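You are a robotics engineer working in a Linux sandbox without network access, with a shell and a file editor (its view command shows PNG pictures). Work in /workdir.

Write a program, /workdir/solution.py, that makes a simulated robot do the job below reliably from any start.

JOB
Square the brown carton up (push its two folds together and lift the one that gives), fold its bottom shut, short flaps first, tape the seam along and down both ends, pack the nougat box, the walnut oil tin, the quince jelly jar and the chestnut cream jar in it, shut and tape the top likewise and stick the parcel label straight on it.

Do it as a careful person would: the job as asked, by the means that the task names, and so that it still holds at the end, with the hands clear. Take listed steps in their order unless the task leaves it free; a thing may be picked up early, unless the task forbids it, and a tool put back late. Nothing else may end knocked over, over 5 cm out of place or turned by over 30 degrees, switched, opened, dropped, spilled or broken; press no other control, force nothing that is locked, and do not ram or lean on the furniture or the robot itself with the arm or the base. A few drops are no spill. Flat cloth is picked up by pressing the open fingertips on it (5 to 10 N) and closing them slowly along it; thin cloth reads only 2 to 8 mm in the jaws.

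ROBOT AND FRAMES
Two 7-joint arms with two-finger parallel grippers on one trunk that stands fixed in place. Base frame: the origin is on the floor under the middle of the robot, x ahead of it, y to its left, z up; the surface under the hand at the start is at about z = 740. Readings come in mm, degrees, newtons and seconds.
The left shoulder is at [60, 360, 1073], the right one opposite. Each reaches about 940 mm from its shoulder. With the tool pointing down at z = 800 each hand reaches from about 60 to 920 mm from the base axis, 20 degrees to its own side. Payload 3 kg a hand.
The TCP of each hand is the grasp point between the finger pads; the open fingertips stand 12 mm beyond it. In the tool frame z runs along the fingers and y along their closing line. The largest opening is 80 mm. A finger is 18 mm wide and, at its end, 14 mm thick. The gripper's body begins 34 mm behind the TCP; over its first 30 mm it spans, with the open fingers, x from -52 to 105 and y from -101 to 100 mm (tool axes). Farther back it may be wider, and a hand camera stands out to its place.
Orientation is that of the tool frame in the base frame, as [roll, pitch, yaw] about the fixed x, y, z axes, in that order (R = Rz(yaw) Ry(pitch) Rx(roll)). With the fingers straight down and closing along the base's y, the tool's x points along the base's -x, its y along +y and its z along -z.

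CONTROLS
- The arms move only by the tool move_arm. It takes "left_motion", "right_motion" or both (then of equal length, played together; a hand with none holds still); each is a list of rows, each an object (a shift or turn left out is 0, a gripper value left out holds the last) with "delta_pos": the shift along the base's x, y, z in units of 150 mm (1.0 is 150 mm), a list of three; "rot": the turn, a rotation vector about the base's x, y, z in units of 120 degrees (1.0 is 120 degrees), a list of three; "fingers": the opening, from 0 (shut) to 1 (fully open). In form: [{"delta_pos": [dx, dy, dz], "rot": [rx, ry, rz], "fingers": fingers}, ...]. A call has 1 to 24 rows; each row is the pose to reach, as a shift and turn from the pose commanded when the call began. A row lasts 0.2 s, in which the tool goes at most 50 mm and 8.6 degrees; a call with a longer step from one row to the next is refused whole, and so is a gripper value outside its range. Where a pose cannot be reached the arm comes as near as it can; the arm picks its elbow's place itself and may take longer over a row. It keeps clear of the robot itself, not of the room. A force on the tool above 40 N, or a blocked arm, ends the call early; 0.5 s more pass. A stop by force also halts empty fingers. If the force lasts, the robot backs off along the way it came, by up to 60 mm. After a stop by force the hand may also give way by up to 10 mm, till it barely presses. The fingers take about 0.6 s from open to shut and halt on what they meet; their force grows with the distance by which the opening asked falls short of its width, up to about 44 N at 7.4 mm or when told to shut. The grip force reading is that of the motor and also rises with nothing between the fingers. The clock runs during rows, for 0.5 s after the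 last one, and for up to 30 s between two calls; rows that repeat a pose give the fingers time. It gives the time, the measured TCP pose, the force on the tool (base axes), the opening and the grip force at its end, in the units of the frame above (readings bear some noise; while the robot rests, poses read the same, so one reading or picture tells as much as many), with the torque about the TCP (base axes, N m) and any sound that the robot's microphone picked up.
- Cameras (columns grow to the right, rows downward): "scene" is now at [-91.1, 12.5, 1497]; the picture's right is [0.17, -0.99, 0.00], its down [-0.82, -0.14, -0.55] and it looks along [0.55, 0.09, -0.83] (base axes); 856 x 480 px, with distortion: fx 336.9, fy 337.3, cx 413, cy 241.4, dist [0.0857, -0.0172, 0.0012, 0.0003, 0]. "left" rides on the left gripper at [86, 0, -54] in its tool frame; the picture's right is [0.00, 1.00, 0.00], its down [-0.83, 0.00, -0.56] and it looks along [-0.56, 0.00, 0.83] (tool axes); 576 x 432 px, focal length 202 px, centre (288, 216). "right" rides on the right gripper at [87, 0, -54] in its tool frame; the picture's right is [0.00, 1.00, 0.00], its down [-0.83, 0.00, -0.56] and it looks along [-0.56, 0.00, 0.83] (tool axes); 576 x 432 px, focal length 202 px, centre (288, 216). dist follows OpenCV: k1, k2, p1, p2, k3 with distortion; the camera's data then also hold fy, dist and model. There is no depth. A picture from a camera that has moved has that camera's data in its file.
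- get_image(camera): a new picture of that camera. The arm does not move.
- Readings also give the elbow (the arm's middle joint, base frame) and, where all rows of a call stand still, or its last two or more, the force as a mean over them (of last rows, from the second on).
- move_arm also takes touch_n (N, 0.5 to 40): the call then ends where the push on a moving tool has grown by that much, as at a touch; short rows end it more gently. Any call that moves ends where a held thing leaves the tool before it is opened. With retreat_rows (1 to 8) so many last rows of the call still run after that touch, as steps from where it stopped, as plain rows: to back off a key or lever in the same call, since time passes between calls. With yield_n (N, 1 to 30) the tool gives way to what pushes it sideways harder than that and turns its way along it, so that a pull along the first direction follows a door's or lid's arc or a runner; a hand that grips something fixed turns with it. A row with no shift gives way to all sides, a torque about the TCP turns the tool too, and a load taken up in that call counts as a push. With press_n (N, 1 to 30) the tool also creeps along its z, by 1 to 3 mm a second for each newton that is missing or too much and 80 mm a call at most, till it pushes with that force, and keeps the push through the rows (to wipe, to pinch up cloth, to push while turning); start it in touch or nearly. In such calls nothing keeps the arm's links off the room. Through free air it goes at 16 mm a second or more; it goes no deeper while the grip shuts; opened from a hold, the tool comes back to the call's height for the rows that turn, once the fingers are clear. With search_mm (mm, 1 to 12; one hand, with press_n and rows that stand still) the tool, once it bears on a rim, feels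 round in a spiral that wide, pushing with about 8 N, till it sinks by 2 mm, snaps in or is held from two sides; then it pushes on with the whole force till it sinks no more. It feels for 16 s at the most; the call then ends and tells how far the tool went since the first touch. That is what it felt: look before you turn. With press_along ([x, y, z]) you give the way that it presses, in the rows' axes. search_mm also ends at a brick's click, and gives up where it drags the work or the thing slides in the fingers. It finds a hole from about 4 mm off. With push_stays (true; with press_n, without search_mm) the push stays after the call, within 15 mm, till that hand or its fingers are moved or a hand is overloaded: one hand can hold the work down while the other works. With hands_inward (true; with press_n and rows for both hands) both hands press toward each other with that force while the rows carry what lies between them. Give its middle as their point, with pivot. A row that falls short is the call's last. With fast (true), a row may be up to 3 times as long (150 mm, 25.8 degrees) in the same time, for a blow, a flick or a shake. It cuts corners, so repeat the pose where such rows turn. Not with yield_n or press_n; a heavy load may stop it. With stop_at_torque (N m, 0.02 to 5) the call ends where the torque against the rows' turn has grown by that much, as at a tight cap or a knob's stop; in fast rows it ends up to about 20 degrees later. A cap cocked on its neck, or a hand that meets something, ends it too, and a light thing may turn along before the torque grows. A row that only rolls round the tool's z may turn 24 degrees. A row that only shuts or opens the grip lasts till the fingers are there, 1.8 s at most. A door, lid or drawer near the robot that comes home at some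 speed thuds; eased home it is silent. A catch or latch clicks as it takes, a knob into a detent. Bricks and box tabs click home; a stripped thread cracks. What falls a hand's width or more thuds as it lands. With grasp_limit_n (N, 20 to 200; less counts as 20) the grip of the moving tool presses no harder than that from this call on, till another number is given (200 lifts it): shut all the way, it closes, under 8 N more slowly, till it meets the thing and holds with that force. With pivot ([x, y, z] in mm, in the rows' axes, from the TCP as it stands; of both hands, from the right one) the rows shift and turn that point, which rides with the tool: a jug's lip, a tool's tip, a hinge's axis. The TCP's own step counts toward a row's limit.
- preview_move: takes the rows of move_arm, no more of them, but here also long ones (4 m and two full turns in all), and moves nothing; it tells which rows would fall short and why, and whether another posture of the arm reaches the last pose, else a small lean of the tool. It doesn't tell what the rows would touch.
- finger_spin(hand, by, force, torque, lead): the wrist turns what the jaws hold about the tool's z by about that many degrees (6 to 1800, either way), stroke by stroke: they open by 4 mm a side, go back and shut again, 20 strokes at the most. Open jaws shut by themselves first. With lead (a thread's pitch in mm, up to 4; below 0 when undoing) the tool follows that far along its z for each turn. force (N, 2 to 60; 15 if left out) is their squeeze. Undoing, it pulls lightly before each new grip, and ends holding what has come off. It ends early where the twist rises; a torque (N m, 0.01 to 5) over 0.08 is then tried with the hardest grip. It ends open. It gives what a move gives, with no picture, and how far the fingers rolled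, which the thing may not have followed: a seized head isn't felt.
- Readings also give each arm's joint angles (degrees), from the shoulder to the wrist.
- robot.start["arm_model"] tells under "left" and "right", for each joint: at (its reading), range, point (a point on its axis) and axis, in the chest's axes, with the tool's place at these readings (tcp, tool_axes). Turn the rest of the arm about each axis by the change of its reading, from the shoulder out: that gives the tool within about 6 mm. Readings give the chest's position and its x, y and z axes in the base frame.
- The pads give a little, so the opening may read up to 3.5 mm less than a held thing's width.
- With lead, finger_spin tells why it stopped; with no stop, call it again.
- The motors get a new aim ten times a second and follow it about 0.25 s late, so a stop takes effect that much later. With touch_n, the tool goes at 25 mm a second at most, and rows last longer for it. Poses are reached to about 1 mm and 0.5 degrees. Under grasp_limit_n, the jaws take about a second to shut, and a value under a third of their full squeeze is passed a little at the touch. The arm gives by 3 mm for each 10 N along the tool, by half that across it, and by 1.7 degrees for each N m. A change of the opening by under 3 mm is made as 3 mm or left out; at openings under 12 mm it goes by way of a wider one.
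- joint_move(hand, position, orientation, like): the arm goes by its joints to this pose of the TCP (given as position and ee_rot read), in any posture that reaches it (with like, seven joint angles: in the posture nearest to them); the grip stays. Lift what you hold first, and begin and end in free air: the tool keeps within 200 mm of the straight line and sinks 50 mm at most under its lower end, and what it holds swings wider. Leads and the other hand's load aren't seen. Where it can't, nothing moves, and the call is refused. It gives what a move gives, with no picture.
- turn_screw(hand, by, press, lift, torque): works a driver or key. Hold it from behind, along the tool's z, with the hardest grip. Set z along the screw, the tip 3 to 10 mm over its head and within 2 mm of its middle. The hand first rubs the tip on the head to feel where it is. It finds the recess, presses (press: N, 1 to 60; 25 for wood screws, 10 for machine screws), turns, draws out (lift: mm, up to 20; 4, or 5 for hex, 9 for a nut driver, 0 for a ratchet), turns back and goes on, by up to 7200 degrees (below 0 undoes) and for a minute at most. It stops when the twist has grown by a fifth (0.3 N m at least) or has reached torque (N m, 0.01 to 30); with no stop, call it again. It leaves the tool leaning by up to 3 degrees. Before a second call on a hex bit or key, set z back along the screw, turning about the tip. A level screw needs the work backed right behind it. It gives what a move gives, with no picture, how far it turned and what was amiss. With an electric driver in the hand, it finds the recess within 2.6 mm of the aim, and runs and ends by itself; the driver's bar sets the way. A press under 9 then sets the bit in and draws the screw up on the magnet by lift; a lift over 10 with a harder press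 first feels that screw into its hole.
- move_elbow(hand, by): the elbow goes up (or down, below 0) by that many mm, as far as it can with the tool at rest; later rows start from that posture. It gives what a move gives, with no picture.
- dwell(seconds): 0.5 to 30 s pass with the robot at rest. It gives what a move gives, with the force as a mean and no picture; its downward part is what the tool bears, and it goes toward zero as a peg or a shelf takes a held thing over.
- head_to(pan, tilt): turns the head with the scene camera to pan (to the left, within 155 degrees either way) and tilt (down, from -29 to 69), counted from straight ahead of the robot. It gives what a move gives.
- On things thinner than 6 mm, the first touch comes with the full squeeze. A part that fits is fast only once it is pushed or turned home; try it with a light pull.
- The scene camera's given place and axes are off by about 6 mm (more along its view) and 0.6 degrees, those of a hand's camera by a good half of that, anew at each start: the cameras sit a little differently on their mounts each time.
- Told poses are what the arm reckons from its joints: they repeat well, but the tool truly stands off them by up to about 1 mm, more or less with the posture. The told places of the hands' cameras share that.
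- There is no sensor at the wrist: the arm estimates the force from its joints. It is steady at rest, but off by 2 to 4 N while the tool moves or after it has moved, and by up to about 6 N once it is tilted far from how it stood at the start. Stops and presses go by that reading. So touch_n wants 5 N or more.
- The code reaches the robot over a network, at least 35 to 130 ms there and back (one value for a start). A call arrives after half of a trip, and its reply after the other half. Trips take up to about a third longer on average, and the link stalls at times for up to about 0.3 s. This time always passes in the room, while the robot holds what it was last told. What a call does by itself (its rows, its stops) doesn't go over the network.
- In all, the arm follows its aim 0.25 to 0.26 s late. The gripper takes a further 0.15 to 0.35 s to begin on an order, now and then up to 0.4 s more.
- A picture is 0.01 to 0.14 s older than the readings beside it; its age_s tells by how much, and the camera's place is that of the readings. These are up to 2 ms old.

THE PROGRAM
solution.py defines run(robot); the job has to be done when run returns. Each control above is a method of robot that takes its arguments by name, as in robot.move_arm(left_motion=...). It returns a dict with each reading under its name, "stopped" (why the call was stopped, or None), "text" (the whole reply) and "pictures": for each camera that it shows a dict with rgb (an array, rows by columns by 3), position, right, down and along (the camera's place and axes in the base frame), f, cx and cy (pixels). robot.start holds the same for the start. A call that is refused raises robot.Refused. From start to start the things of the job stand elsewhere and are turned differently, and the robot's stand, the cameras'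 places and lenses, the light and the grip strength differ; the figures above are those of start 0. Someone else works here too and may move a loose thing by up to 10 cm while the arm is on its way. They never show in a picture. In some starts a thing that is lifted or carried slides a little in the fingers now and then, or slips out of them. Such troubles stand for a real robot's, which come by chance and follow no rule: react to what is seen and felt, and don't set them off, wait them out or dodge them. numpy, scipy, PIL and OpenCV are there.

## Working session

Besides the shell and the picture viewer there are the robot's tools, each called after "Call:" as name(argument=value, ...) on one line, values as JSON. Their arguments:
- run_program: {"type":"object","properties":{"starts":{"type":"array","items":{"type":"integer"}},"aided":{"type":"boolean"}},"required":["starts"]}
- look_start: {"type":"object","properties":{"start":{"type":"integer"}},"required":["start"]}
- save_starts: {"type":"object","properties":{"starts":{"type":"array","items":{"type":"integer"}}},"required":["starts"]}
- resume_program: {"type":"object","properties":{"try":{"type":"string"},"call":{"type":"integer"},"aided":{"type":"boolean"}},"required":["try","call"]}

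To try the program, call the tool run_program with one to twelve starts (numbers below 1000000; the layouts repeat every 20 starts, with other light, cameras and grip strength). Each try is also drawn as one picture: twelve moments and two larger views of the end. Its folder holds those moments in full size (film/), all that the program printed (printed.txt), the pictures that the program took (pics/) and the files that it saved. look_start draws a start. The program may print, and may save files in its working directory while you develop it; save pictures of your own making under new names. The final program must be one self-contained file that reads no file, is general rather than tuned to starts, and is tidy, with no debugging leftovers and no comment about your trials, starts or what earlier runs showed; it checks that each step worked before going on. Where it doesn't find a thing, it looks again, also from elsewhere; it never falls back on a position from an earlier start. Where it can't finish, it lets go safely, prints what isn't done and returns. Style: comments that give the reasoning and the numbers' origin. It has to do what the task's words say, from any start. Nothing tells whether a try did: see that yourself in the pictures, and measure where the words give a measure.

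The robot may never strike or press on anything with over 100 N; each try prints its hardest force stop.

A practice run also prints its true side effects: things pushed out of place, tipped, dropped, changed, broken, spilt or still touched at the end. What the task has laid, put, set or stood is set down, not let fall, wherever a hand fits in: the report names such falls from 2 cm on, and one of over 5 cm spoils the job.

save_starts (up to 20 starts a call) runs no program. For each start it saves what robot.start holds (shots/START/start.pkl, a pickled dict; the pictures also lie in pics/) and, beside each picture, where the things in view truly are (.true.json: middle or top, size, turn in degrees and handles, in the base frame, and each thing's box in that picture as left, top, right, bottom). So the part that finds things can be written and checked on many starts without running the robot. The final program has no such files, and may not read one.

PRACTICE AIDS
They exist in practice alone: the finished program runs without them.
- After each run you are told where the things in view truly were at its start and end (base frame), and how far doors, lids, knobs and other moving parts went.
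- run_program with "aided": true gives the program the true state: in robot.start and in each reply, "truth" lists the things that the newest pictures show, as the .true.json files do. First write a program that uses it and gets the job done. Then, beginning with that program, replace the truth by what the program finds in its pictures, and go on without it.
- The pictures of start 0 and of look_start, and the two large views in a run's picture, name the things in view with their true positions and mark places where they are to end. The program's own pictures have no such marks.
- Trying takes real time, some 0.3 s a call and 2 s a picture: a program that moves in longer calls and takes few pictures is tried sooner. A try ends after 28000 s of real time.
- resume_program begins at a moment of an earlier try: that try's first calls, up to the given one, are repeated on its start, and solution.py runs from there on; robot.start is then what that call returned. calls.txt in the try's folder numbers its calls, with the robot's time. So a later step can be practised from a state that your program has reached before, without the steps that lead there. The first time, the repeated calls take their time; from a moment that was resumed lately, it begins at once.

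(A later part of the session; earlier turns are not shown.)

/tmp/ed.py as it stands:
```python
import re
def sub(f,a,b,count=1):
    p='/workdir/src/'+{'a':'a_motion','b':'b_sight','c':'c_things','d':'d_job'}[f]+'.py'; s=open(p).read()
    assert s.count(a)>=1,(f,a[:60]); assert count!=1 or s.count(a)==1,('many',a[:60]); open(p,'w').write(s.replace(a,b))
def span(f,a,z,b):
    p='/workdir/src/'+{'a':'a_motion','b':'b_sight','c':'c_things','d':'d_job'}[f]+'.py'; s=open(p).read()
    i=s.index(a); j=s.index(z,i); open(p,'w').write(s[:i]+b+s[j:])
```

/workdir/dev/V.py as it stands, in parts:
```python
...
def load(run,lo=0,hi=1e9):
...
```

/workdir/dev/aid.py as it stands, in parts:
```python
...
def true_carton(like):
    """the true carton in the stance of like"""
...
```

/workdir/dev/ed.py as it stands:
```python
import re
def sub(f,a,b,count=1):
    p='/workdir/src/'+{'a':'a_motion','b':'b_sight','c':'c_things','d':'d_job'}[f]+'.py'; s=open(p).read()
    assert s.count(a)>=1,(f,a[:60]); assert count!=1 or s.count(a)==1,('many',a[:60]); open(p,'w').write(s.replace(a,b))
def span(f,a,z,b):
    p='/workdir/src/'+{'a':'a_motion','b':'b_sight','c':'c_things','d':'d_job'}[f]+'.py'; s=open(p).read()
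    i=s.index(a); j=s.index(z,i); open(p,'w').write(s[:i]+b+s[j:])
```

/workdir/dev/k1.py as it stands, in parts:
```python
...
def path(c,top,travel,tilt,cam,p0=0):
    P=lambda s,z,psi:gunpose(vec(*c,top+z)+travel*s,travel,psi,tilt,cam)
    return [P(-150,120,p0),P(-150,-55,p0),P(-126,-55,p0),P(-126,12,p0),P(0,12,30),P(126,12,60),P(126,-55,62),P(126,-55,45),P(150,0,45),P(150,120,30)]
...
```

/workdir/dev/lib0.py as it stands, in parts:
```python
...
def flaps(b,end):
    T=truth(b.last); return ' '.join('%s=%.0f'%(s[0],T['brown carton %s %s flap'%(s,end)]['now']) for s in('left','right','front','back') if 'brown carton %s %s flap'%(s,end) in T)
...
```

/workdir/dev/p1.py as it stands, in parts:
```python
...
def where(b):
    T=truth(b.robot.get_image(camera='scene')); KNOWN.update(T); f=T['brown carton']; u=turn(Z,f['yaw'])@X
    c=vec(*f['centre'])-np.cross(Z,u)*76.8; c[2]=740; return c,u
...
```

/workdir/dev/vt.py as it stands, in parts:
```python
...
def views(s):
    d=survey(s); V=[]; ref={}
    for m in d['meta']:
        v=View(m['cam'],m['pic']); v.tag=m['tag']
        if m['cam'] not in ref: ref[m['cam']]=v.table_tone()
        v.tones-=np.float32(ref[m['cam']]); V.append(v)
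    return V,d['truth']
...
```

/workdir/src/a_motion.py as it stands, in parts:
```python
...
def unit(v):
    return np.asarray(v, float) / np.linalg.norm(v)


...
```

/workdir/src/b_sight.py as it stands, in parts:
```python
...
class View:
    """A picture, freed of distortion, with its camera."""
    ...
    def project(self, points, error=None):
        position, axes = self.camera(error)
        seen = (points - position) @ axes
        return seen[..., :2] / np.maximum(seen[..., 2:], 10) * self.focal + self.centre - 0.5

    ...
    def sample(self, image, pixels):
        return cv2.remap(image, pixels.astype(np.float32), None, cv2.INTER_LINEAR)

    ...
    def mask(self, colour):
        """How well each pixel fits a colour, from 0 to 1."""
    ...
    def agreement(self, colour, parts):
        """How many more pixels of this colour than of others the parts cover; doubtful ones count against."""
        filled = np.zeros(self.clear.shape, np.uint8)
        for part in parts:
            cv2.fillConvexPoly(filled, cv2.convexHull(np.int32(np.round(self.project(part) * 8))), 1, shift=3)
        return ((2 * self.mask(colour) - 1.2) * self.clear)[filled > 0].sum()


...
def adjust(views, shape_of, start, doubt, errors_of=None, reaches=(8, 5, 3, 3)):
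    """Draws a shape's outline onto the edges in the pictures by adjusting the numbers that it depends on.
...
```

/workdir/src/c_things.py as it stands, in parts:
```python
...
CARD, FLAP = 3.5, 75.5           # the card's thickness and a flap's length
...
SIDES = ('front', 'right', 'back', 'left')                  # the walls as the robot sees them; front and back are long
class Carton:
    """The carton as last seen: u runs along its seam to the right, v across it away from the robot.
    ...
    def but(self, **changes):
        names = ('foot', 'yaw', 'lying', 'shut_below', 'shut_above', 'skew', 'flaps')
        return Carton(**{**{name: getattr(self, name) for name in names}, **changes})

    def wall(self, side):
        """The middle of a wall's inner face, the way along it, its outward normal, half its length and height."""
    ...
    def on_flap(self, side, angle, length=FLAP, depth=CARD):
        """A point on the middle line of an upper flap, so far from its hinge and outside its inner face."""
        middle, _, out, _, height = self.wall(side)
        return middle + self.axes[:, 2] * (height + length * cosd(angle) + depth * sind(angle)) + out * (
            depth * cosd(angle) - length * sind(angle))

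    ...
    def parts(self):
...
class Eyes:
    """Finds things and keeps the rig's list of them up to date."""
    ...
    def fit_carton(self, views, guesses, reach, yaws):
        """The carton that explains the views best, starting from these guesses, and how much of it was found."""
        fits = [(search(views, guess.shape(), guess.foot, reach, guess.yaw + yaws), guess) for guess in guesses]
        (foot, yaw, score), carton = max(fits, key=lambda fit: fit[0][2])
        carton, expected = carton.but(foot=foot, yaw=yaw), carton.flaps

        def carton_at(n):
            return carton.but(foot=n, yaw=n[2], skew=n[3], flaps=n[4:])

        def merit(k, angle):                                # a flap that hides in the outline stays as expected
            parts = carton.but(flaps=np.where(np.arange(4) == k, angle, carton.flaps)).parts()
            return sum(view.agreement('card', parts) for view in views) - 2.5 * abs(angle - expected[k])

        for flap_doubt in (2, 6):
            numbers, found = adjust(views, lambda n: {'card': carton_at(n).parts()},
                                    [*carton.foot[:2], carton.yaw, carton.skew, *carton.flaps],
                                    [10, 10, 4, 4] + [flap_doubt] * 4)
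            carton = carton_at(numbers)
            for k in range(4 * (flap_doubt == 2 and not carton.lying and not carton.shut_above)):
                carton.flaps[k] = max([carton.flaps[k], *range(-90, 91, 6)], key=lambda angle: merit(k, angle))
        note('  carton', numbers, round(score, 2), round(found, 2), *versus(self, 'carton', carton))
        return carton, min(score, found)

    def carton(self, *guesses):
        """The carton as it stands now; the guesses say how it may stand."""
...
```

View /workdir/v/a.png

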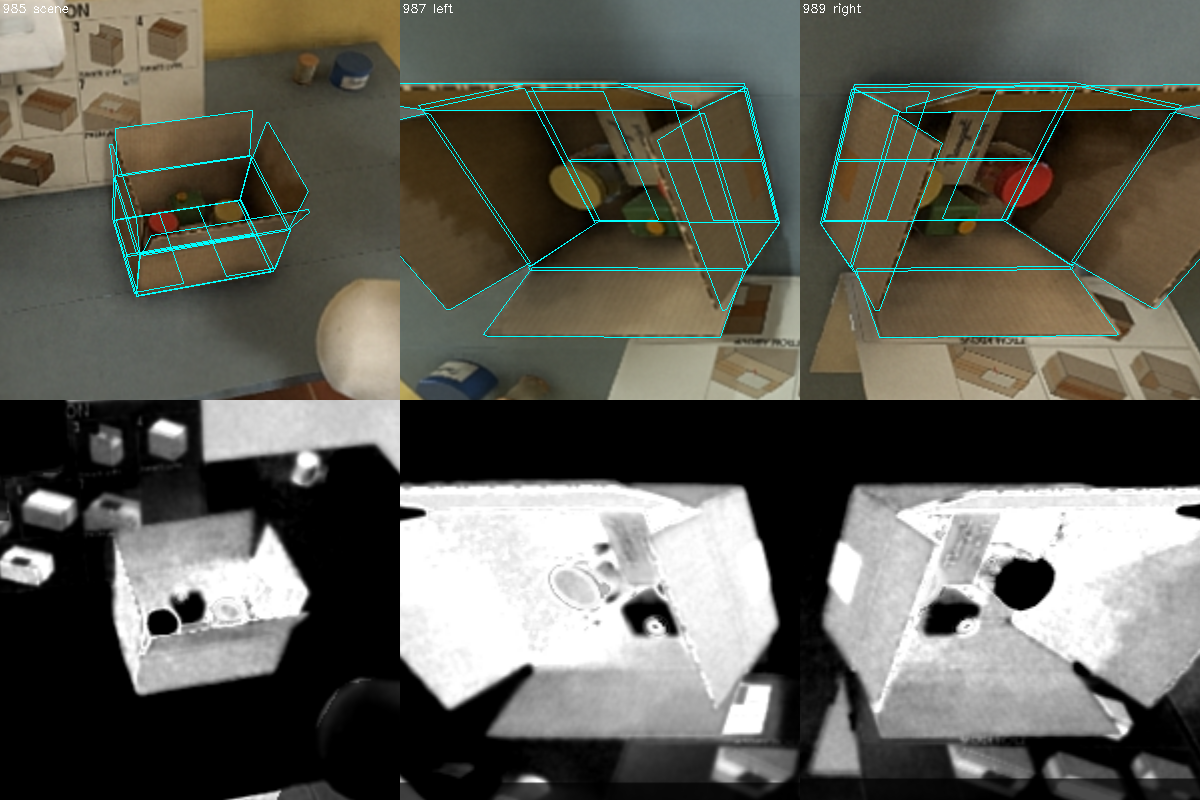

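```bash
cd /workdir; ls runs | sed 's/_start.*//' | uniq -c | tail -40 | tr '\n' ' '; echo; cat > /tmp/b.py <<'E'
import re,glob,numpy as np
rows=[]
for f in sorted(glob.glob('/workdir/runs/*/log.txt')):
    r=f.split('/')[-2]
    if int(r[:3])<70: continue
    for l in open(f):
        m=re.match(r'  carton \[([^\]]*)\] (\S+) (\S+) ERR \[[^\]]*\] (\S+) (\S+) \[([^\]]*)\]',l)
        if m:
            n=np.array(m[1].split(),float); e=np.array(m[6].split(),float)
            rows.append((r,n[4:],e,float(m[2])))
print(len(rows))
t=np.array([n-e for r,n,e,s in rows]); E=np.array([e for r,n,e,s in rows])
print('truth min',t.min(0),np.percentile(t,1,axis=0))
for r,n,e,s in rows:
    if np.abs(e).max()>12 and n.min()<70: print(r,n,e,s)
E
python3 /tmp/b.py | cut -c1-120 | head -70
```

```text
      1 068       1 069       1 070       1 071       1 072       1 073       1 074       1 075       1 076       8 077       1 078       1 079       1 080       1 081       1 082       1 083       1 084       1 085       3 086       4 087      10 088       1 089       1 090       1 091       1 092       1 093       1 094      12 095       1 096       1 097       1 098       1 099       1 100      12 101       1 102       1 103       5 104      12 105       1 106      12 107 
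1484
truth min [-50.4  -6.9 -53.7  -6.3] [-50.     -5.434 -52.9    -4.8  ]
084_start6 [-15.1  82.9  74.1  44. ] [-105.    -6.8  -15.9  -45.7] 0.67
084_start6 [ 2.1  1.4 -2.1  0.6] [-87.8   1.4  -2.7   0.6] 0.95
084_start6 [-13.7  69.  -25.7  66.7] [-0.7 12.9  1.  10.5] 0.79
086_start1 [47.3 84.7 39.3  7.1] [ -2.4  -2.2  -4.8 -79.8] 0.86
086_start1 [ 8.  82.1 55.7 75.6] [-82.3  -7.9 -34.3 -14.4] 0.89
086_start1 [87.1 81.4 57.1 90. ] [ -3.1  -8.5 -33.    0.1] 0.89
086_start1 [86.7 81.7 56.7 90. ] [ -3.4  -8.1 -33.4   0.2] 0.91
086_start1 [85.8 82.2 56.3 90. ] [ -4.3  -7.6 -33.8   0.2] 0.91
086_start1 [86.9 81.9 57.4 90. ] [ -3.1  -7.8 -32.6   0.3] 0.91
086_start1 [86.2 81.8 57.1 90. ] [ -3.8  -7.9 -32.9   0.3] 0.91
086_start1 [86.4 81.9 57.4 90. ] [ -3.6  -7.8 -32.6   0.3] 0.91
086_start1 [86.8 82.4 56.9 90. ] [ -3.2  -7.3 -33.1   0.3] 0.91
086_start1 [86.2 82.4 57.3 90. ] [ -3.8  -7.3 -32.7   0.3] 0.91
086_start1 [87.9 82.8 57.4 90. ] [ -2.1  -6.9 -32.6   0.3] 0.9
086_start19 [-90.7  84.3  89.7  84.7] [-180.2   -5.4   -0.3   -5. ] 0.75
086_start19 [ 91.2  83.5  91.3 -93.7] [   1.2   -6.2    1.8 -183.4] 0.56
086_start19 [91.1 84.5 91.6 -9.8] [  1.1  -5.2   2.1 -99.5] 0.72
086_start19 [-2.1  1.1  1.1  2.1] [-91.6   1.1   0.3   2.1] 0.74
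086_start19 [-94.8  83.2  92.1  88.5] [-184.6   -6.5    2.1   -1.2] 0.75
086_start19 [ 92.1  90.8  91.3 -83.2] [   2.1    1.1    1.5 -172.9] 0.65
086_start4 [-3.2 79.2  0.3 57. ] [-2.1 22.8  1.8  0.6] 0.87
086_start4 [58.  84.9 91.  63.9] [-32.   -4.8   1.  -25.8] 0.81
086_start4 [-12.   88.5 -24.5  95. ] [-1.2 32.2  0.5 38.8] 0.76
086_start4 [42.6 62.3 39.6 89.4] [ -0.  -24.1   2.    3.3] 0.71
086_start4 [92.9 49.1 50.7 89.4] [  2.9 -40.6 -39.2  -0.3] 0.8
086_start4 [92.4 47.2 50.5 89.4] [  2.4 -42.5 -39.4  -0.3] 0.8
086_start4 [92.8 47.  51.8 89.4] [  2.8 -42.7 -38.1  -0.3] 0.8
086_start4 [92.3 46.7 45.8 89.4] [  2.3 -43.  -44.1  -0.3] 0.8
086_start4 [92.4 47.2 50.6 89.4] [  2.4 -42.5 -39.3  -0.3] 0.79
086_start4 [92.2 47.1 50.4 89.4] [  2.2 -42.6 -39.5  -0.3] 0.8
086_start4 [87.1 47.9 50.5 89.4] [ -2.9 -41.8 -39.4  -0.3] 0.8
086_start4 [92.8 47.4 50.4 89.4] [  2.8 -42.3 -39.5  -0.3] 0.8
088_start23 [ 5.2  3.   1.2 -0.3] [-84.7   3.    0.2  -0.3] 0.87
088_start28 [43.3 81.9 93.2 82.1] [ 0.1 -4.5 55.7 -4. ] 0.81
088_start28 [40.8 84.2 96.1 86.9] [-0.1 -2.  58.7  1. ] 0.73
095_start20 [36.7 89.7 46.5 86.9] [-12.8   2.6   2.3   0.2] 0.74
095_start21 [-8.9 95.1 -7.2 56.2] [-0.6 38.5  1.3 -0.1] 0.79
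095_start22 [ 3.6  1.1 -2.3  0.6] [-86.3   1.1  -3.1   0.6] 0.93
095_start23 [ 4.9 -0.1  0.8  0. ] [-85.   -0.1  -0.1   0. ] 0.88
095_start24 [ 3.9  1.6 -2.   0.6] [-86.1   1.6  -2.7   0.6] 0.86
095_start25 [50.9 87.2 46.5 71.2] [  1.1  -0.    2.6 -15.5] 0.82
095_start25 [ 2.   1.8 -0.8 -0.3] [-88.    1.8  -1.7  -0.3] 0.86
095_start26 [ 3.6  1.3 -0.9  0.8] [-86.3   1.3  -1.7   0.8] 0.93
095_start31 [ 4.   0.1 -2.3 -0.2] [-85.9   0.1  -3.   -0.2] 0.92
095_start31 [ 18.4  -4.3 -20.   -5.6] [31.7  1.   0.4 -2.7] 0.73
095_start31 [92.4 88.7 39.7 86.8] [50.4  2.4  1.4  0.8] 0.76
095_start34 [62.3 99.4 53.5 84.6] [10.5 12.3  2.1 -2.5] 0.75
095_start34 [ 62.5 100.2  52.9  81.3] [10.7 13.1  1.5 -5.8] 0.75
095_start34 [ 62.7 101.1  52.6  81.6] [10.9 14.   1.2 -5.5] 0.75
095_start35 [2.3 0.3 1.5 1.3] [-87.5  -0.    0.6   1.3] 0.85
096_start25 [30.1  0.3  0.7 -0.9] [-59.9  -0.6 -89.3 -90.6] 0.52
096_start25 [30.3 -4.5  0.4 -2.9] [-59.7  -5.4 -89.6 -92.6] 0.68
096_start25 [30.6  0.6  0.7 -2.3] [-59.4  -0.3 -89.3 -92. ] 0.69
096_start25 [30.9 -0.3  0.8 -6.5] [-59.1  -1.2 -89.2 -96.2] 0.68
096_start25 [30.9  0.9  0.7 -1.6] [-59.1  -0.  -89.3 -91.3] 0.69
096_start25 [31.   0.2  0.4 -1.2] [-59.   -0.7 -89.6 -90.9] 0.68
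101_start33 [ 0.1 -1.1 -1.   0.3] [-89.8  -1.1  -1.7   0.3] 0.81
101_start37 [ 3.6  1.6 -0.4  0.9] [-86.4   1.6  -1.1   0.9] 0.94
101_start38 [3.7 0.  2.5 0.7] [-86.3   0.    1.5   0.7] 0.87
101_start39 [ 0.3  1.3 -2.3  1.2] [-89.6   1.3  -3.    1.2] 0.75
101_start42 [3.  1.2 0.1 0.5] [-87.    1.2  -0.8   0.5] 0.92
101_start45 [ 2.1  1.4 -0.  -1.4] [-87.8   1.4  -0.9  -1.4] 0.88
101_start47 [ 2.7  0.1  2.8 -0.2] [-87.2   0.1   2.1  -0.2] 0.93
101_start48 [ 3.  -0.1  4.4 -0.1] [-86.9  -0.1   3.5  -0.1] 0.96
101_start50 [3.3 0.1 4.1 0.2] [-86.6   0.1   3.3   0.2] 0.91
107_start71 [3.7 1.9 0.6 0.1] [-86.    1.9  -0.1   0.1] 0.95
107_start72 [2.4 2.3 0.3 0.3] [-87.8   0.9  -0.2   0.3] 0.91
107_start74 [3.2 3.4 1.2 0.5] [-86.7   3.4   0.2   0.5] 0.88
```

```bash
cd /workdir; dev/rs >/dev/null; cat > dev/flapcorpus.py <<'E'
# caches masks of standing open cartons with truth
exec(open('/workdir/dev/V.py').read())
out=[]
for d in sorted(glob.glob('/workdir/runs/*_start*')):
    r=os.path.basename(d)
    if r[:3] not in ('095','101','107') or not os.path.exists(d+'/views.pkl'): continue
    f=open(d+'/views.pkl','rb'); recs=[]
    while True:
        try: recs.append(pickle.load(f))
        except EOFError: break
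    pics=sorted(glob.glob(d+'/pics/*.png'),key=lambda p:int(os.path.basename(p).split('_')[0]))
    pairs=list(zip(recs[::-1],pics[::-1]))[::-1]; last=None; cnt=0
    for i in range(len(pairs)-2):
        tri=pairs[i:i+3]
        if [x[0]['name'] for x in tri]!=['scene','left','right'] or tri[2][0]['n']-tri[0][0]['n']!=4: continue
        T=pickle.loads(tri[2][0]['truth'])
        if 'brown carton' not in T: continue
        z=T['brown carton']['centre'][2]
        if abs(z-792)<6: below=True
        elif abs(z-866)<6: below=False
        else: continue
        if T['brown carton left wall']['now']<80: continue
        KNOWN.clear(); KNOWN.update(T)
        c=true_carton(Carton((0,0),-70,False,shut_below=below))
        if c.flaps.min()>80 or (last is not None and np.abs(last-c.flaps).max()<4): continue
        last=c.flaps
        if any(x[0]['name'] not in x[1] for x in tri): continue
        for x in tri: x[0]['truth']=None
        out.append((r,tri,dict(foot=c.foot,yaw=c.yaw,lying=False,shut_below=below,skew=c.skew,flaps=c.flaps))); cnt+=1
    print(r,cnt,end='; ',flush=True)
pickle.dump(out,open('/workdir/dev/flapcorpus.pkl','wb')); print(len(out))
E
python3 dev/flapcorpus.py
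```

```text
095_start20 0; 095_start21 0; 095_start22 0; 095_start23 0; 095_start24 0; 095_start25 0; 095_start26 0; 095_start30 0; 095_start31 0; 095_start32 0; 095_start34 0; 095_start35 0; 101_start33 8; 101_start36 3; 101_start37 8; 101_start38 8; 101_start39 8; 101_start42 9; 101_start45 11; 101_start47 9; 101_start48 8; 101_start49 8; 101_start50 8; 101_start55 8; 107_start71 5; 107_start72 9; 107_start73 4; 107_start74 11; 107_start75 5; 107_start76 10; 107_start77 8; 107_start78 9; 107_start79 3; 107_start80 7; 107_start81 8; 107_start82 6; 181
```

```bash
cd /workdir; cat > dev/flaptest.py <<'E'
exec(open('/workdir/dev/V.py').read())
from multiprocessing import Pool
cv2.setNumThreads(1)
C=pickle.load(open('/workdir/dev/flapcorpus.pkl','rb'))
def views(tri):
    out=[]
    for r,p in tri:
        v=View(r['name'],dict(r['pic'],rgb=np.array(Image.open(p).convert('RGB'))),r['told'],r['error'])
        v.clear=np.unpackbits(r['clear'])[:v.clear.size].reshape(v.clear.shape).astype(np.float32); v.tones-=np.float32(r['tone']); v.n=r['n']; out.append(v)
    return out
A=np.arange(-90,91,6)
def fill(v,parts):
    f=np.zeros(v.clear.shape,np.uint8)
    for part in parts: cv2.fillConvexPoly(f,cv2.convexHull(np.int32(np.round(v.project(part)*8))),1,shift=3)
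    return f>0
def one(case):
    r,tri,d=case; V=views(tri); c=Carton(**d)
    n,_=adjust(V,lambda n:{'card':c.but(foot=n,yaw=n[2],skew=n[3],flaps=n[4:]).parts()},[*c.foot[:2],c.yaw,c.skew,*c.flaps],[10,10,4,4]+[2]*4)
    c=c.but(foot=n,yaw=n[2],skew=n[3],flaps=n[4:])
    W={}
    for v in V:
        m=v.mask('card'); inside=fill(v,c.parts()[::3])&(v.clear>.5)
        level_=np.percentile(m[inside],25) if inside.sum()>50 else .8
        W[v]=dict(A=2*m-1.2,B=np.clip((m-.5)/.15,-1,1),C=np.clip((m-.45)/.15,-1,1),D=np.clip((m-.55)/.1,-1,1))
        # edges of any tone
        g=[cv2.Sobel(v.tones,cv2.CV_32F,*o,scale=1/8) for o in((1,0),(0,1))]; v.g=g
    res={k:np.zeros((4,len(A))) for k in 'ABCDE'}
    for k in range(4):
        for j,a in enumerate(A):
            cc=c.but(flaps=np.where(np.arange(4)==k,a,c.flaps)); P=cc.parts()
            for v in V:
                f=fill(v,P)&(v.clear>.5)
                for key,w in W[v].items(): res[key][k,j]+=w[f].sum()
    return r,V[0].n,d['flaps'],res
if __name__=='__main__':
    with Pool(2) as p: R=p.map(one,C)
    pickle.dump(R,open('/tmp/flapres.pkl','wb'))
E
time python3 dev/flaptest.py; cat > /tmp/c.py <<'E'
import pickle,numpy as np
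R=pickle.load(open('/tmp/flapres.pkl','rb')); A=np.arange(-90,91,6)
for key in 'ABCD':
  for lo in(-90,-54):
    for pr in(2.5,6):
      s=''
      for off in(0,12,45):
        bad=tot=0
        for r,n,t,res in R:
            for k in range(4):
                if t[k]>80 and k%2: continue
                for sg in(1,-1):
                    e=np.clip(t[k]+sg*off,-50,90); m=res[key][k]-pr*np.abs(A-e)-1e6*(A<lo); bad+=abs(A[m.argmax()]-t[k])>15; tot+=1
        s+=' %d:%d/%d'%(off,bad,tot)
      print(key,lo,pr,s)
E
python3 /tmp/c.py
```

```text
A -90 2.5  0:6/1244 12:57/1244 45:176/1244
A -90 6  0:2/1244 12:24/1244 45:214/1244
A -54 2.5  0:4/1244 12:55/1244 45:174/1244
A -54 6  0:2/1244 12:24/1244 45:212/1244
B -90 2.5  0:10/1244 12:52/1244 45:128/1244
B -90 6  0:4/1244 12:21/1244 45:187/1244
B -54 2.5  0:4/1244 12:46/1244 45:122/1244
B -54 6  0:2/1244 12:19/1244 45:183/1244
C -90 2.5  0:16/1244 12:57/1244 45:129/1244
C -90 6  0:10/1244 12:26/1244 45:183/1244
C -54 2.5  0:4/1244 12:45/1244 45:117/1244
C -54 6  0:0/1244 12:16/1244 45:173/1244
D -90 2.5  0:6/1244 12:54/1244 45:137/1244
D -90 6  0:4/1244 12:23/1244 45:196/1244
D -54 2.5  0:4/1244 12:52/1244 45:135/1244
D -54 6  0:2/1244 12:21/1244 45:194/1244
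real	1m12.538s
user	1m58.056s
sys	0m2.579s
```

```bash
cd /workdir; cat > dev/flaptest2.py <<'E'
exec(open('/workdir/dev/flaptest.py').read().split('def one')[0])
A=np.arange(-54,93,2)
def one(case):
    r,tri,d=case; V=views(tri); c=Carton(**d)
    n,_=adjust(V,lambda n:{'card':c.but(foot=n,yaw=n[2],skew=n[3],flaps=n[4:]).parts()},[*c.foot[:2],c.yaw,c.skew,*c.flaps],[10,10,4,4]+[2]*4)
    c=c.but(foot=n,yaw=n[2],skew=n[3],flaps=n[4:])
    res=dict(area=np.zeros((4,len(A))),g=np.zeros((4,len(A),3,3,12,7),np.float16))
    for iv,v in enumerate(V):
        w=np.clip((v.mask('card')-.5)/.15,-1,1)
        for k,side in enumerate(SIDES):
            _,along,out,half,_=c.wall(side)
            for j,a in enumerate(A):
                cc=c.but(flaps=np.where(np.arange(4)==k,a,c.flaps))
                res['area'][k,j]+=w[fill(v,cc.parts())&(v.clear>.5)].sum()
                h,t=c.on_flap(side,a,15,CARD/2),c.on_flap(side,a,FLAP,CARD/2); e=along*(half-CARD)
                for il,(p,q) in enumerate(((t-e,t+e),(h-e,t-e),(h+e,t+e))):
                    px=v.project(np.linspace(p,q,14)[1:-1]); s=px[-1]-px[0]; nrm=unit([s[1],-s[0]])
                    L=px[:,None]+nrm*np.arange(-3,4)[:,None]
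                    res['g'][k,j,iv,il]=v.sample(v.tones[...,2],L)*(v.sample(v.clear,L).min(1)>.99)[:,None]
    return r,V[0].n,d['flaps'],res
if __name__=='__main__':
    with Pool(2) as p: R=p.map(one,C)
    pickle.dump(R,open('/tmp/flapres2.pkl','wb'))
E
time python3 dev/flaptest2.py; cat > /tmp/c.py <<'E'
import pickle,numpy as np
R=pickle.load(open('/tmp/flapres2.pkl','rb')); A=np.arange(-54,93,2)
def edge(g,cap,ws):
    g=g.astype(np.float32); d=np.abs(g[...,2:]-g[...,:-2])[...,1:4].max(-1)   # k,j,view,line,pt
    return (np.minimum(d/cap,1).mean(-1)*np.array([1,ws,ws])).sum((2,3))
for cap in(.1,.2,.3):
  for ws in(0,.3,.6):
    E=[edge(res['g'],cap,ws) for r,n,t,res in R]
    for w in (0,300,600,1200):
      pr=3
      s=''
      for off in(0,12,45):
        bad=tot=0
        for (r,n,t,res),ee in zip(R,E):
            for k in range(4):
                if t[k]>80 and k%2: continue
                for sg in(1,-1):
                    e=np.clip(t[k]+sg*off,-50,90); m=res['area'][k]+w*ee[k]-pr*np.abs(A-e); bad+=abs(A[m.argmax()]-t[k])>10; tot+=1
        s+=' %d:%d'%(off,bad)
      if w or (ws==0 and cap==.1): print(cap,ws,w,s)
E
python3 /tmp/c.py
```

```text
0.1 0 0  0:14 12:112 45:135
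0.1 0 300  0:2 12:12 45:34
0.1 0 600  0:28 12:35 45:54
0.1 0 1200  0:54 12:62 45:75
0.1 0.3 300  0:0 12:0 45:17
0.1 0.3 600  0:0 12:2 45:14
0.1 0.3 1200  0:6 12:8 45:18
0.1 0.6 300  0:0 12:0 45:6
0.1 0.6 600  0:0 12:0 45:3
0.1 0.6 1200  0:0 12:0 45:3
0.2 0 300  0:0 12:3 45:23
0.2 0 600  0:0 12:6 45:20
0.2 0 1200  0:6 12:11 45:18
0.2 0.3 300  0:0 12:0 45:2
0.2 0.3 600  0:0 12:0 45:0
0.2 0.3 1200  0:0 12:0 45:0
0.2 0.6 300  0:0 12:0 45:0
0.2 0.6 600  0:0 12:0 45:0
0.2 0.6 1200  0:0 12:0 45:0
0.3 0 300  0:0 12:0 45:16
0.3 0 600  0:0 12:0 45:8
0.3 0 1200  0:0 12:0 45:3
0.3 0.3 300  0:0 12:0 45:0
0.3 0.3 600  0:0 12:0 45:0
0.3 0.3 1200  0:0 12:0 45:0
0.3 0.6 300  0:0 12:0 45:0
0.3 0.6 600  0:0 12:0 45:0
0.3 0.6 1200  0:0 12:0 45:0
real	2m47.802s
user	4m52.128s
sys	0m0.973s
```

```bash
cd /workdir; cat > /tmp/c.py <<'E'
import pickle,numpy as np
R=pickle.load(open('/tmp/flapres2.pkl','rb')); A=np.arange(-54,93,2)
def edge(g,cap,ws):
    g=g.astype(np.float32); d=np.abs(g[...,2:]-g[...,:-2])[...,1:4].max(-1)   # k,j,view,line,pt
    return (np.minimum(d/cap,1).mean(-1)*np.array([1,ws,ws])).sum((2,3))
for cap in(.15,.25,.35):
  for ws in(.5,1):
    E=[edge(res['g'],cap,ws) for r,n,t,res in R]
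    for wa in (0,1/1500,1/700):
      pr=.004
      s=''
      for off in(0,12,45,90):
        bad=tot=0
        for (r,n,t,res),ee in zip(R,E):
            for k in range(4):
                if t[k]>80 and k%2: continue
                for sg in(1,-1):
                    e=np.clip(t[k]+sg*off,-50,90); m=wa*res['area'][k]+ee[k]-pr*np.abs(A-e); bad+=abs(A[m.argmax()]-t[k])>8; tot+=1
        s+=' %d:%d'%(off,bad)
      mg=[(lambda m:m.max()-m[np.abs(A-t[k])>12].max())(wa*res['area'][k]+ee[k]) for (r,n,t,res),ee in zip(R,E) for k in range(4) if not(t[k]>80 and k%2)]
      hid=[A[(wa*res['area'][k]+ee[k]-pr*np.abs(A-86)).argmax()] for (r,n,t,res),ee in zip(R,E) for k in range(4) if (t[k]>80 and k%2)]
      print(cap,ws,round(wa*1000,1),s,np.percentile(mg,[0,1,5,50]).round(2),'hidden short',np.percentile(hid,[0,2,10,50]))
E
python3 /tmp/c.py
```

```text
0.15 0.5 0  0:58 12:63 45:69 90:84 [0.   0.   0.   1.26] hidden short [28. 84. 84. 86.]
0.15 0.5 0.7  0:0 12:0 45:0 90:11 [0.13 0.26 0.56 1.85] hidden short [50. 84. 84. 86.]
0.15 0.5 1.4  0:0 12:0 45:0 90:11 [0.17 0.31 0.58 2.11] hidden short [84. 84. 84. 86.]
0.15 1 0  0:22 12:24 45:32 90:48 [0.   0.   0.22 1.75] hidden short [28.   50.16 84.   88.  ]
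0.15 1 0.7  0:0 12:0 45:0 90:1 [0.31 0.49 0.83 2.56] hidden short [50.   62.28 84.   88.  ]
0.15 1 1.4  0:0 12:0 45:0 90:0 [0.37 0.55 0.89 2.87] hidden short [50. 84. 84. 88.]
0.25 0.5 0  0:38 12:40 45:54 90:62 [0.  0.  0.  1.5] hidden short [78. 84. 84. 86.]
0.25 0.5 0.7  0:0 12:0 45:0 90:1 [0.32 0.49 0.78 2.03] hidden short [78. 84. 84. 86.]
0.25 0.5 1.4  0:0 12:0 45:0 90:0 [0.38 0.59 0.81 2.31] hidden short [84. 84. 84. 86.]
0.25 1 0  0:10 12:11 45:23 90:32 [0.   0.   0.37 2.12] hidden short [30.   66.24 84.   86.  ]
0.25 1 0.7  0:0 12:0 45:0 90:0 [0.51 0.73 1.01 2.76] hidden short [50.   78.12 84.   86.  ]
0.25 1 1.4  0:0 12:0 45:0 90:0 [0.53 0.81 1.12 3.07] hidden short [50.   78.12 84.   86.  ]
0.35 0.5 0  0:42 12:49 45:65 90:74 [0.   0.   0.   1.46] hidden short [78. 84. 84. 86.]
0.35 0.5 0.7  0:0 12:0 45:0 90:2 [0.28 0.44 0.76 1.98] hidden short [78. 84. 84. 86.]
0.35 0.5 1.4  0:0 12:0 45:0 90:1 [0.34 0.58 0.89 2.28] hidden short [78. 84. 84. 86.]
0.35 1 0  0:34 12:39 45:46 90:59 [0.   0.   0.16 2.03] hidden short [50. 74. 84. 86.]
0.35 1 0.7  0:0 12:0 45:0 90:0 [0.37 0.58 0.95 2.69] hidden short [50. 78. 84. 86.]
0.35 1 1.4  0:0 12:0 45:0 90:0 [0.5  0.71 1.08 3.01] hidden short [74.   78.08 84.   86.  ]
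```

```bash
cd /workdir; cat > /tmp/e.py <<'E'
exec(open('/workdir/dev/ed.py').read())
sub('b','''        """How many more pixels of this colour than of others the parts cover; doubtful ones count against."""''','''        """How many more pixels of this colour than of others the parts cover."""''')
sub('b','''        return ((2 * self.mask(colour) - 1.2) * self.clear)[filled > 0].sum()
''','''        return np.clip((self.mask(colour)[filled * self.clear > 0.5] - 0.5) / 0.15, -1, 1).sum()

    def contrast(self, start, end):
        """How much of a line shows as a step in brightness, from 0 to 1; a step by a quarter counts in full."""
        pixels = self.project(np.linspace(start, end, 14)[1:-1])
        lines = pixels[:, None] + np.outer(range(-2, 3), unit(pixels[-1] - pixels[0])[::-1] * (1, -1))
        light = self.sample(self.tones[..., 2], lines)
        steps = np.abs(light[:, 2:] - light[:, :-2]).max(1) * (self.sample(self.clear, lines).min(1) > 0.99)
        return np.minimum(steps / 0.25, 1).mean()
''')
sub('c','''        def merit(k, angle):                                # a flap that hides in the outline stays as expected
            parts = carton.but(flaps=np.where(np.arange(4) == k, angle, carton.flaps)).parts()
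            return sum(view.agreement('card', parts) for view in views) - 2.5 * abs(angle - expected[k])
''','''        def merit(k, angle):
            """A flap shows by the outline and by its three free edges; one that is hidden stays as expected."""
            parts = carton.but(flaps=np.where(np.arange(4) == k, angle, carton.flaps)).parts()
            _, along, _, half, _ = carton.wall(SIDES[k])
            rim = [carton.on_flap(SIDES[k], angle, length, CARD / 2) + along * (half - CARD) * end
                   for length, end in ((15, -1), (FLAP, -1), (FLAP, 1), (15, 1))]
            return sum(view.agreement('card', parts) + 700 * sum(map(view.contrast, rim, rim[1:]))
                       for view in views) - 3 * abs(angle - expected[k])
''')
sub('c','''max([carton.flaps[k], *range(-90, 91, 6)], key=lambda angle: merit(k, angle))''','''max(range(-60, 93, 2), key=lambda angle: merit(k, angle))''')
E
python3 /tmp/e.py; dev/rs >/dev/null; cat > dev/flaptest3.py <<'E'
exec(open('/workdir/dev/flaptest.py').read().split('def one')[0])
note=lambda *a:None
versus=lambda *a:()
def one(a):
    i,(r,tri,d)=a; V=views(tri); c=Carton(**d); rng=np.random.default_rng(i)
    g=c.but(foot=c.foot+rng.normal(0,15,3),yaw=c.yaw+rng.normal(0,4),flaps=np.where((c.flaps>80)&(np.arange(4)%2>0),86,np.clip(c.flaps+rng.normal(0,25,4),-50,90)))
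    t=time.time(); f,q=Eyes.fit_carton(None,V,[g],130,np.arange(-20,21,4))
    return r,V[0].n,c.flaps,f.flaps-c.flaps,q,time.time()-t,np.linalg.norm(f.foot-c.foot)
if __name__=='__main__':
    with Pool(2) as p: R=p.map(one,list(enumerate(C)))
    print(np.percentile(np.abs([r[3] for r in R]),[50,95,99,100],axis=0),np.mean([r[5] for r in R]),min(r[4] for r in R),max(r[6] for r in R))
    for r in R:
        if np.abs(r[3]).max()>7: print(*r[:5])
E
time python3 dev/flaptest3.py
```

```text
[[ 0.9  1.5  1.3  1.6]
 [ 2.7  5.6  3.2  5.5]
 [32.4  9.5  3.6  9. ]
 [93.6 30.   3.8 18.3]] 1.782709419398018 0.4540056 2.5494035155649795
101_start33 284 [48.9 86.9 44.3 86.8] [-1.5  7.   1.6 -4.1] 0.690131
101_start37 773 [45.9 86.7 40.3 86.4] [-0.4 -4.4  0.8  7.3] 0.7628476
101_start42 761 [46.6 86.7 41.8 86.5] [-0.3  7.1  1.1  7.2] 0.82450277
101_start47 787 [45.4 86.6 37.1 86.4] [ -0.  -16.4   0.7  -2.6] 0.7317378
101_start55 223 [ 0. -0.  0.  0.] [18.   0.5  3.6  0.1] 0.7346657
107_start74 874 [47.4 86.8 40.5 86.6] [ 0.7  7.2  1.2 -4.7] 0.706836
107_start75 866 [-10.9  56.4 -18.9  56.1] [-13.6   7.8   0.9  18.3] 0.59215486
107_start76 919 [47.4 86.8 37.2 86.5] [  0.5 -30.    0.1 -11.9] 0.65165937
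107_start78 187 [ 0. -0.  0.  0.] [90.   1.3 -0.1  0.6] 0.7765339
107_start79 292 [-1.2 56.6 -1.5 56.1] [93.6  0.1  2.4  3.7] 0.5990905
107_start82 306 [51.7 87.2 51.8 87.2] [-3.1 -0.8  1.3 -8.3] 0.7659028
real	2m53.498s
user	5m17.338s
sys	0m1.297s
```

```bash
cd /workdir; grep -n -m3 -i "drop" runs/107_start73/log.txt | head; awk '/DROP/{c++} c>=1' runs/107_start73/log.txt | grep -v "^  plan\|check \|tape \(left\|right\|scene\)" | cut -c1-170 | head -5; cat dev/t_mishap.py; grep -n "not as it seemed" runs/107_start73/log.txt | head -2
```

```text
281:DROP tape gun lay_strip 132 #443 [ 593. -542.  942.] 0.0
DROP tape gun lay_strip 132 #443 [ 593. -542.  942.] 0.0
TROUBLE gun the held thing left the tool (practice)
  carton [ 491.5 -160.6  -60.    89.8   90.    90.    90.    90. ] 0.88 0.85 ERR [-0.2  0.4] -0.0 -0.1 [0. 0. 0. 0.]
  spot tape gun [ 719.7 -739.4  136.7] 0.37 0.26 ERR [107.7 -50.4] -34.3 0
  spot tape gun [ 595.  -692.7  171.3] 0.46 0.4 ERR [-17.   -3.7] 0.3 1

# ---- practice: lets go of the load at a random row
HOLD={}; RNG=[None]; P_GUN=.4; P_GOOD=.4; SEED=0
_take=Job.take
def take(job,name,choose):
    r=_take(job,name,choose); HOLD.clear()
    if RNG[0] is None: RNG[0]=np.random.default_rng(int(abs(job.rig.robot.first['left_position'][0]*10+job.carton.foot[0]*1000))+SEED)
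    g=RNG[0]; who=inspect.stack(0)[1].function
    if who!='turn_gun_over' and g.random()<(P_GUN if name==GUN else P_GOOD) and job.attempt<6:
        n={'lay_strip':190,'carry_gun':40,'carry':50}[who]; HOLD.update(hand=r[0],name=name,left=int(g.integers(2,n)),who=who); HOLD['at']=HOLD['left']
    return r
import inspect
Job.take=take
_grip=Rig.grip
def grip(rig,*a,**k): HOLD.clear(); return _grip(rig,*a,**k)
Rig.grip=grip
_call=Rig.call
def call(rig,control,**a):
    h=HOLD.get('hand'); rows=a.get('%s_motion'%h)
    if rows and control=='move_arm':
        if HOLD['left']<len(rows):
            k=HOLD['left']; H=dict(HOLD); HOLD.clear(); w=rig.width(h); rows=rows[:k+3]
            rows[k]=dict(rows[k],fingers=min(1,(w+7)/80)); _call(rig,'move_arm',**{h+'_motion':rows}); rig.aim[h]=rig.pose(h)
            _call(rig,'dwell',seconds=.6); _call(rig,'move_arm',**{h+'_motion':[{'fingers':41/80 if H['name']==NOUGAT else 0}]})
            note('DROP',H['name'],H['who'],H['at'],'#%d'%rig.robot.n,rig.aim[h][0].round(),rig.width(h))
            return 'the held thing left the tool (practice)'
        HOLD['left']-=len(rows)
    return _call(rig,control,**a)
Rig.call=call
338:TROUBLE gun the tape gun is not as it seemed
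353:TROUBLE gun the tape gun is not as it seemed
```

```bash
cd /workdir; cat > /tmp/e.py <<'E'
exec(open('/workdir/dev/ed.py').read())
sub('c','''            for k in range(4 * (flap_doubt == 2 and not carton.lying and not carton.shut_above)):
''','''            for k in (0, 1, 2, 3, 0, 2) * (flap_doubt == 2 and not carton.lying and not carton.shut_above):
''')
E
python3 /tmp/e.py; dev/rs >/dev/null; python3 dev/flaptest3.py; sed -n 281,420p runs/107_start73/log.txt | grep -v "^  plan\|check \|tape \(left\|right\|scene\)" | cut -c1-150
```

```text
[[ 0.9  1.5  1.3  1.6]
 [ 2.7  5.6  3.2  5.5]
 [14.3  9.5  3.6  9. ]
 [18.  30.  11.  18.3]] 2.2563026346554413 0.3847457627118644 4.270578977201199
101_start33 284 [48.9 86.9 44.3 86.8] [-1.5  7.   1.6 -4.1] 0.690131
101_start37 773 [45.9 86.7 40.3 86.4] [-0.4 -4.4  0.8  7.3] 0.7628476
101_start42 761 [46.6 86.7 41.8 86.5] [-0.3  7.1  1.1  7.2] 0.82450277
101_start47 787 [45.4 86.6 37.1 86.4] [ -0.  -16.4   0.7  -2.6] 0.7317378
101_start55 223 [ 0. -0.  0.  0.] [18.   0.5  3.6  0.1] 0.7346657
107_start74 874 [47.4 86.8 40.5 86.6] [ 0.7  7.2  1.2 -4.7] 0.706836
107_start75 866 [-10.9  56.4 -18.9  56.1] [-13.6   7.8   0.9  18.3] 0.59215486
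107_start76 919 [47.4 86.8 37.2 86.5] [  0.5 -30.    0.1 -11.9] 0.65165937
107_start78 187 [ 0. -0.  0.  0.] [-17.1   1.1 -11.    0.2] 0.3847457627118644
107_start82 306 [51.7 87.2 51.8 87.2] [-3.1 -0.8  1.3 -8.3] 0.7659028
DROP tape gun lay_strip 132 #443 [ 593. -542.  942.] 0.0
TROUBLE gun the held thing left the tool (practice)
  carton [ 491.5 -160.6  -60.    89.8   90.    90.    90.    90. ] 0.88 0.85 ERR [-0.2  0.4] -0.0 -0.1 [0. 0. 0. 0.]
  spot tape gun [ 719.7 -739.4  136.7] 0.37 0.26 ERR [107.7 -50.4] -34.3 0
  spot tape gun [ 595.  -692.7  171.3] 0.46 0.4 ERR [-17.   -3.7] 0.3 1
  spot tape gun [494.1 475.6 -14.7] 0.36 0.71 ERR [-117.9 1164.6] -5.7 2
  spot tape gun [509.  498.4  -4.5] 0.38 0.76 ERR [-103.  1187.4] 4.5 3
  best 1 14
  MOVED #479 red tape gun [612.0, -689.0, 767.0] [614.0, -705.0, 767.0]
  spot tape gun [ 600.4 -826.  -130.3] 0.2 0.02 ERR [ -13.6 -118. ] 60.7 0
  spot tape gun [ 614.3 -704.6  168.9] 0.21 0.73 ERR [0.3 3.4] -0.1 1
  spot tape gun [ 723.8 -739.3   -7.6] 0.2 0.21 ERR [109.8 -31.3] 3.4 2
  spot tape gun [ 694.2 -737.8   -6.5] 0.2 0.09 ERR [ 80.2 -29.8] 4.5 3
  spot tape gun [ 654.  -714.6  -44.2] 0.29 0.09 ERR [40.  -5.6] -33.2 0
  spot tape gun [ 614.4 -709.   169.1] 0.4 0.54 ERR [ 0.4 -0. ] 0.1 1
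  spot tape gun [ 624.9 -710.7  154.7] 0.32 0.27 ERR [10.9 -1.7] -14.3 2
  spot tape gun [ 623.1 -720.3  164.6] 0.31 0.44 ERR [  9.1 -11.3] -4.4 3
  best 40 7
  spot tape gun [ 603.9 -696.1  144.7] 0.26 0.08 ERR [-11.1  21.9] -22.3 0
  spot tape gun [ 618.  -717.9  167.8] 0.34 0.27 ERR [3.  0.1] 0.8 1
  spot tape gun [ 628. -741.  166.] 0.33 0.91 ERR [ 13. -23.] -1.0 2
  spot tape gun [ 632.5 -740.6  167.4] 0.29 0.44 ERR [ 17.5 -22.6] 0.4 3
  best 40 1
  best 6 29
  slide [-35.   60.6   0. ]
  spot tape gun [ 590.8 -854.8 -147.4] 0.23 0.12 ERR [ -25.2 -129.8] 46.6 0
  spot tape gun [ 617.8 -724.   167.1] 0.32 0.42 ERR [1.8 1. ] 1.1 1
  spot tape gun [ 627.9 -738.9  149.9] 0.33 0.36 ERR [ 11.9 -13.9] -16.1 2
  spot tape gun [ 612.9 -723.1  157.1] 0.32 0.13 ERR [-3.1  1.9] -8.9 3
TROUBLE gun the tape gun is not as it seemed
  spot tape gun [ 383.6  481.3 -178.1] 0.37 0.4 ERR [-232.4 1211.3] 15.9 0
  spot tape gun [ 613.2 -723.3  165.1] 0.47 0.33 ERR [-2.8  6.7] -0.9 1
  spot tape gun [484.4 475.5 -14.7] 0.36 0.7 ERR [-131.6 1205.5] -0.7 2
  spot tape gun [494.8 498.4  -4.5] 0.38 0.73 ERR [-121.2 1228.4] 9.5 3
  best 40 2
  best 6 29
  slide [-35.   60.6   0. ]
  spot tape gun [ 581.8 -859.1 -155.5] 0.24 0.14 ERR [ -36.2 -122.1] 39.5 0
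  spot tape gun [ 626.7 -737.8  162.1] 0.29 0.41 ERR [ 8.7 -0.8] -2.9 1
  spot tape gun [ 631.1 -747.7  151.9] 0.31 0.48 ERR [ 13.1 -10.7] -13.1 2
  spot tape gun [ 610.9 -743.3  160.4] 0.3 0.21 ERR [-7.1 -6.3] -4.6 3
TROUBLE gun the tape gun is not as it seemed
  spot tape gun [ 383.3  481.2 -177.9] 0.37 0.41 ERR [-234.7 1222.2] 18.1 0
  spot tape gun [ 617.3 -739.3  163.8] 0.45 0.38 ERR [-0.7  1.7] -0.2 1
  spot tape gun [487.8 475.4 -14.8] 0.36 0.72 ERR [-130.2 1216.4] 1.2 2
  spot tape gun [510.9 498.6  -4.4] 0.38 0.8 ERR [-107.1 1239.6] 11.6 3
  best 40 0
  best 6 29
  slide [-35.   60.6   0. ]
  spot tape gun [ 587.3 -866.8 -154.9] 0.26 0.08 ERR [ -30.7 -117.8] 42.1 0
  spot tape gun [ 622.3 -749.3  162. ] 0.3 0.45 ERR [ 4.3 -0.3] -1.0 1
  spot tape gun [ 610.9 -759.4  160.7] 0.32 0.28 ERR [ -7.1 -10.4] -2.3 2
  spot tape gun [ 614.3 -757.7  160.6] 0.31 0.18 ERR [-3.7 -8.7] -2.4 3
TROUBLE gun the tape gun is not as it seemed
  spot tape gun [ 620.  -729.1  140.4] 0.32 0.15 ERR [ 2.  24.9] -22.6 0
  spot tape gun [ 644.2 -759.4  163.2] 0.45 0.38 ERR [26.2 -5.4] 0.2 1
  spot tape gun [494.3 475.7 -14.7] 0.35 0.73 ERR [-123.7 1229.7] 2.3 2
  spot tape gun [509.6 498.3  -4.6] 0.38 0.76 ERR [-108.4 1252.3] 12.4 3
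  best 40 0
  best 6 24
  slide [-60.6  35.    0. ]
  spot tape gun [ 609.6 -743.6  138. ] 0.27 0.11 ERR [-9.4 17.4] -24.0 0
  spot tape gun [ 619.1 -759.7  162.2] 0.38 0.61 ERR [0.1 1.3] 0.2 1
  spot tape gun [ 628.9 -776.2  160.1] 0.39 0.49 ERR [  9.9 -15.2] -1.9 2
  spot tape gun [ 615.5 -770.8  161.5] 0.36 0.27 ERR [-3.5 -9.8] -0.5 3
TROUBLE gun the tape gun is not as it seemed
  spot tape gun [ 382.8  481.3 -178.1] 0.36 0.38 ERR [-235.2 1247.3] 20.9 0
  spot tape gun [ 615.8 -757.8  160.1] 0.46 0.34 ERR [-2.2  8.2] -0.9 1
  spot tape gun [487.9 475.5 -14.7] 0.36 0.7 ERR [-130.1 1241.5] 4.3 2
  spot tape gun [508.3 498.4  -4.5] 0.37 0.75 ERR [-109.7 1264.4] 14.5 3
  best 40 0
  best 6 28
  slide [-35.   60.6   0. ]
  spot tape gun [ 528.2 -888.4  175.4] 0.25 0.07 ERR [ -90.8 -116.4] 15.4 0
  spot tape gun [ 615.7 -773.   161.3] 0.3 0.44 ERR [-3.3 -1. ] 1.3 1
  spot tape gun [ 609.  -782.   157.7] 0.32 0.27 ERR [-10. -10.] -2.3 2
  spot tape gun [ 614.7 -775.2  153.6] 0.31 0.13 ERR [-4.3 -3.2] -6.4 3
TROUBLE gun the tape gun is not as it seemed
  spot tape gun [ 383.7  481.1 -177.8] 0.37 0.44 ERR [-234.3 1257.1] 22.2 0
  spot tape gun [ 645.4 -785.1  161.5] 0.44 0.32 ERR [27.4 -9.1] 1.5 1
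  spot tape gun [487.8 475.1 -15. ] 0.36 0.71 ERR [-130.2 1251.1] 5.0 2
  spot tape gun [509.4 498.3  -4.6] 0.38 0.76 ERR [-108.6 1274.3] 15.4 3
  spot tape gun [ 558.   351.4 -108.7] 0.34 0.25 ERR [ -61.  1128.4] -87.7 0
  spot tape gun [ 613.3 -757.2  155.3] 0.42 0.24 ERR [-5.7 19.8] -3.7 1
  spot tape gun [ 349.4  467.1 -163.3] 0.36 0.71 ERR [-269.6 1244.1] 37.7 2
  spot tape gun [469.5 498.5  -4.2] 0.32 0.69 ERR [-149.5 1275.5] 16.8 3
  spot tape gun [ 660.2 -788.7  -58.3] 0.34 0.18 ERR [41.2 -5.7] -37.3 0
  spot tape gun [ 607.6 -764.2  156.1] 0.43 0.45 ERR [-11.4  18.8] -2.9 1
  spot tape gun [ 640.  -772.1  140.1] 0.42 0.58 ERR [21.  10.9] -18.9 2
  spot tape gun [ 606.6 -744.9  136.3] 0.36 0.18 ERR [-12.4  38.1] -22.7 3
  best 40 0
  best 6 28
  slide [-35.   60.6   0. ]
  spot tape gun [ 516.5 -885.6  180.6] 0.26 0.2 ERR [-101.5  -91.6] 23.6 0
  spot tape gun [ 554.9 -882.1 -107.2] 0.29 0.05 ERR [-63.1 -88.1] -84.2 1
  spot tape gun [ 609.6 -801.3  153.5] 0.29 0.27 ERR [-8.4 -7.3] -3.5 2
  spot tape gun [ 607.5 -800.1  155.1] 0.29 0.22 ERR [-10.5  -6.1] -1.9 3
```

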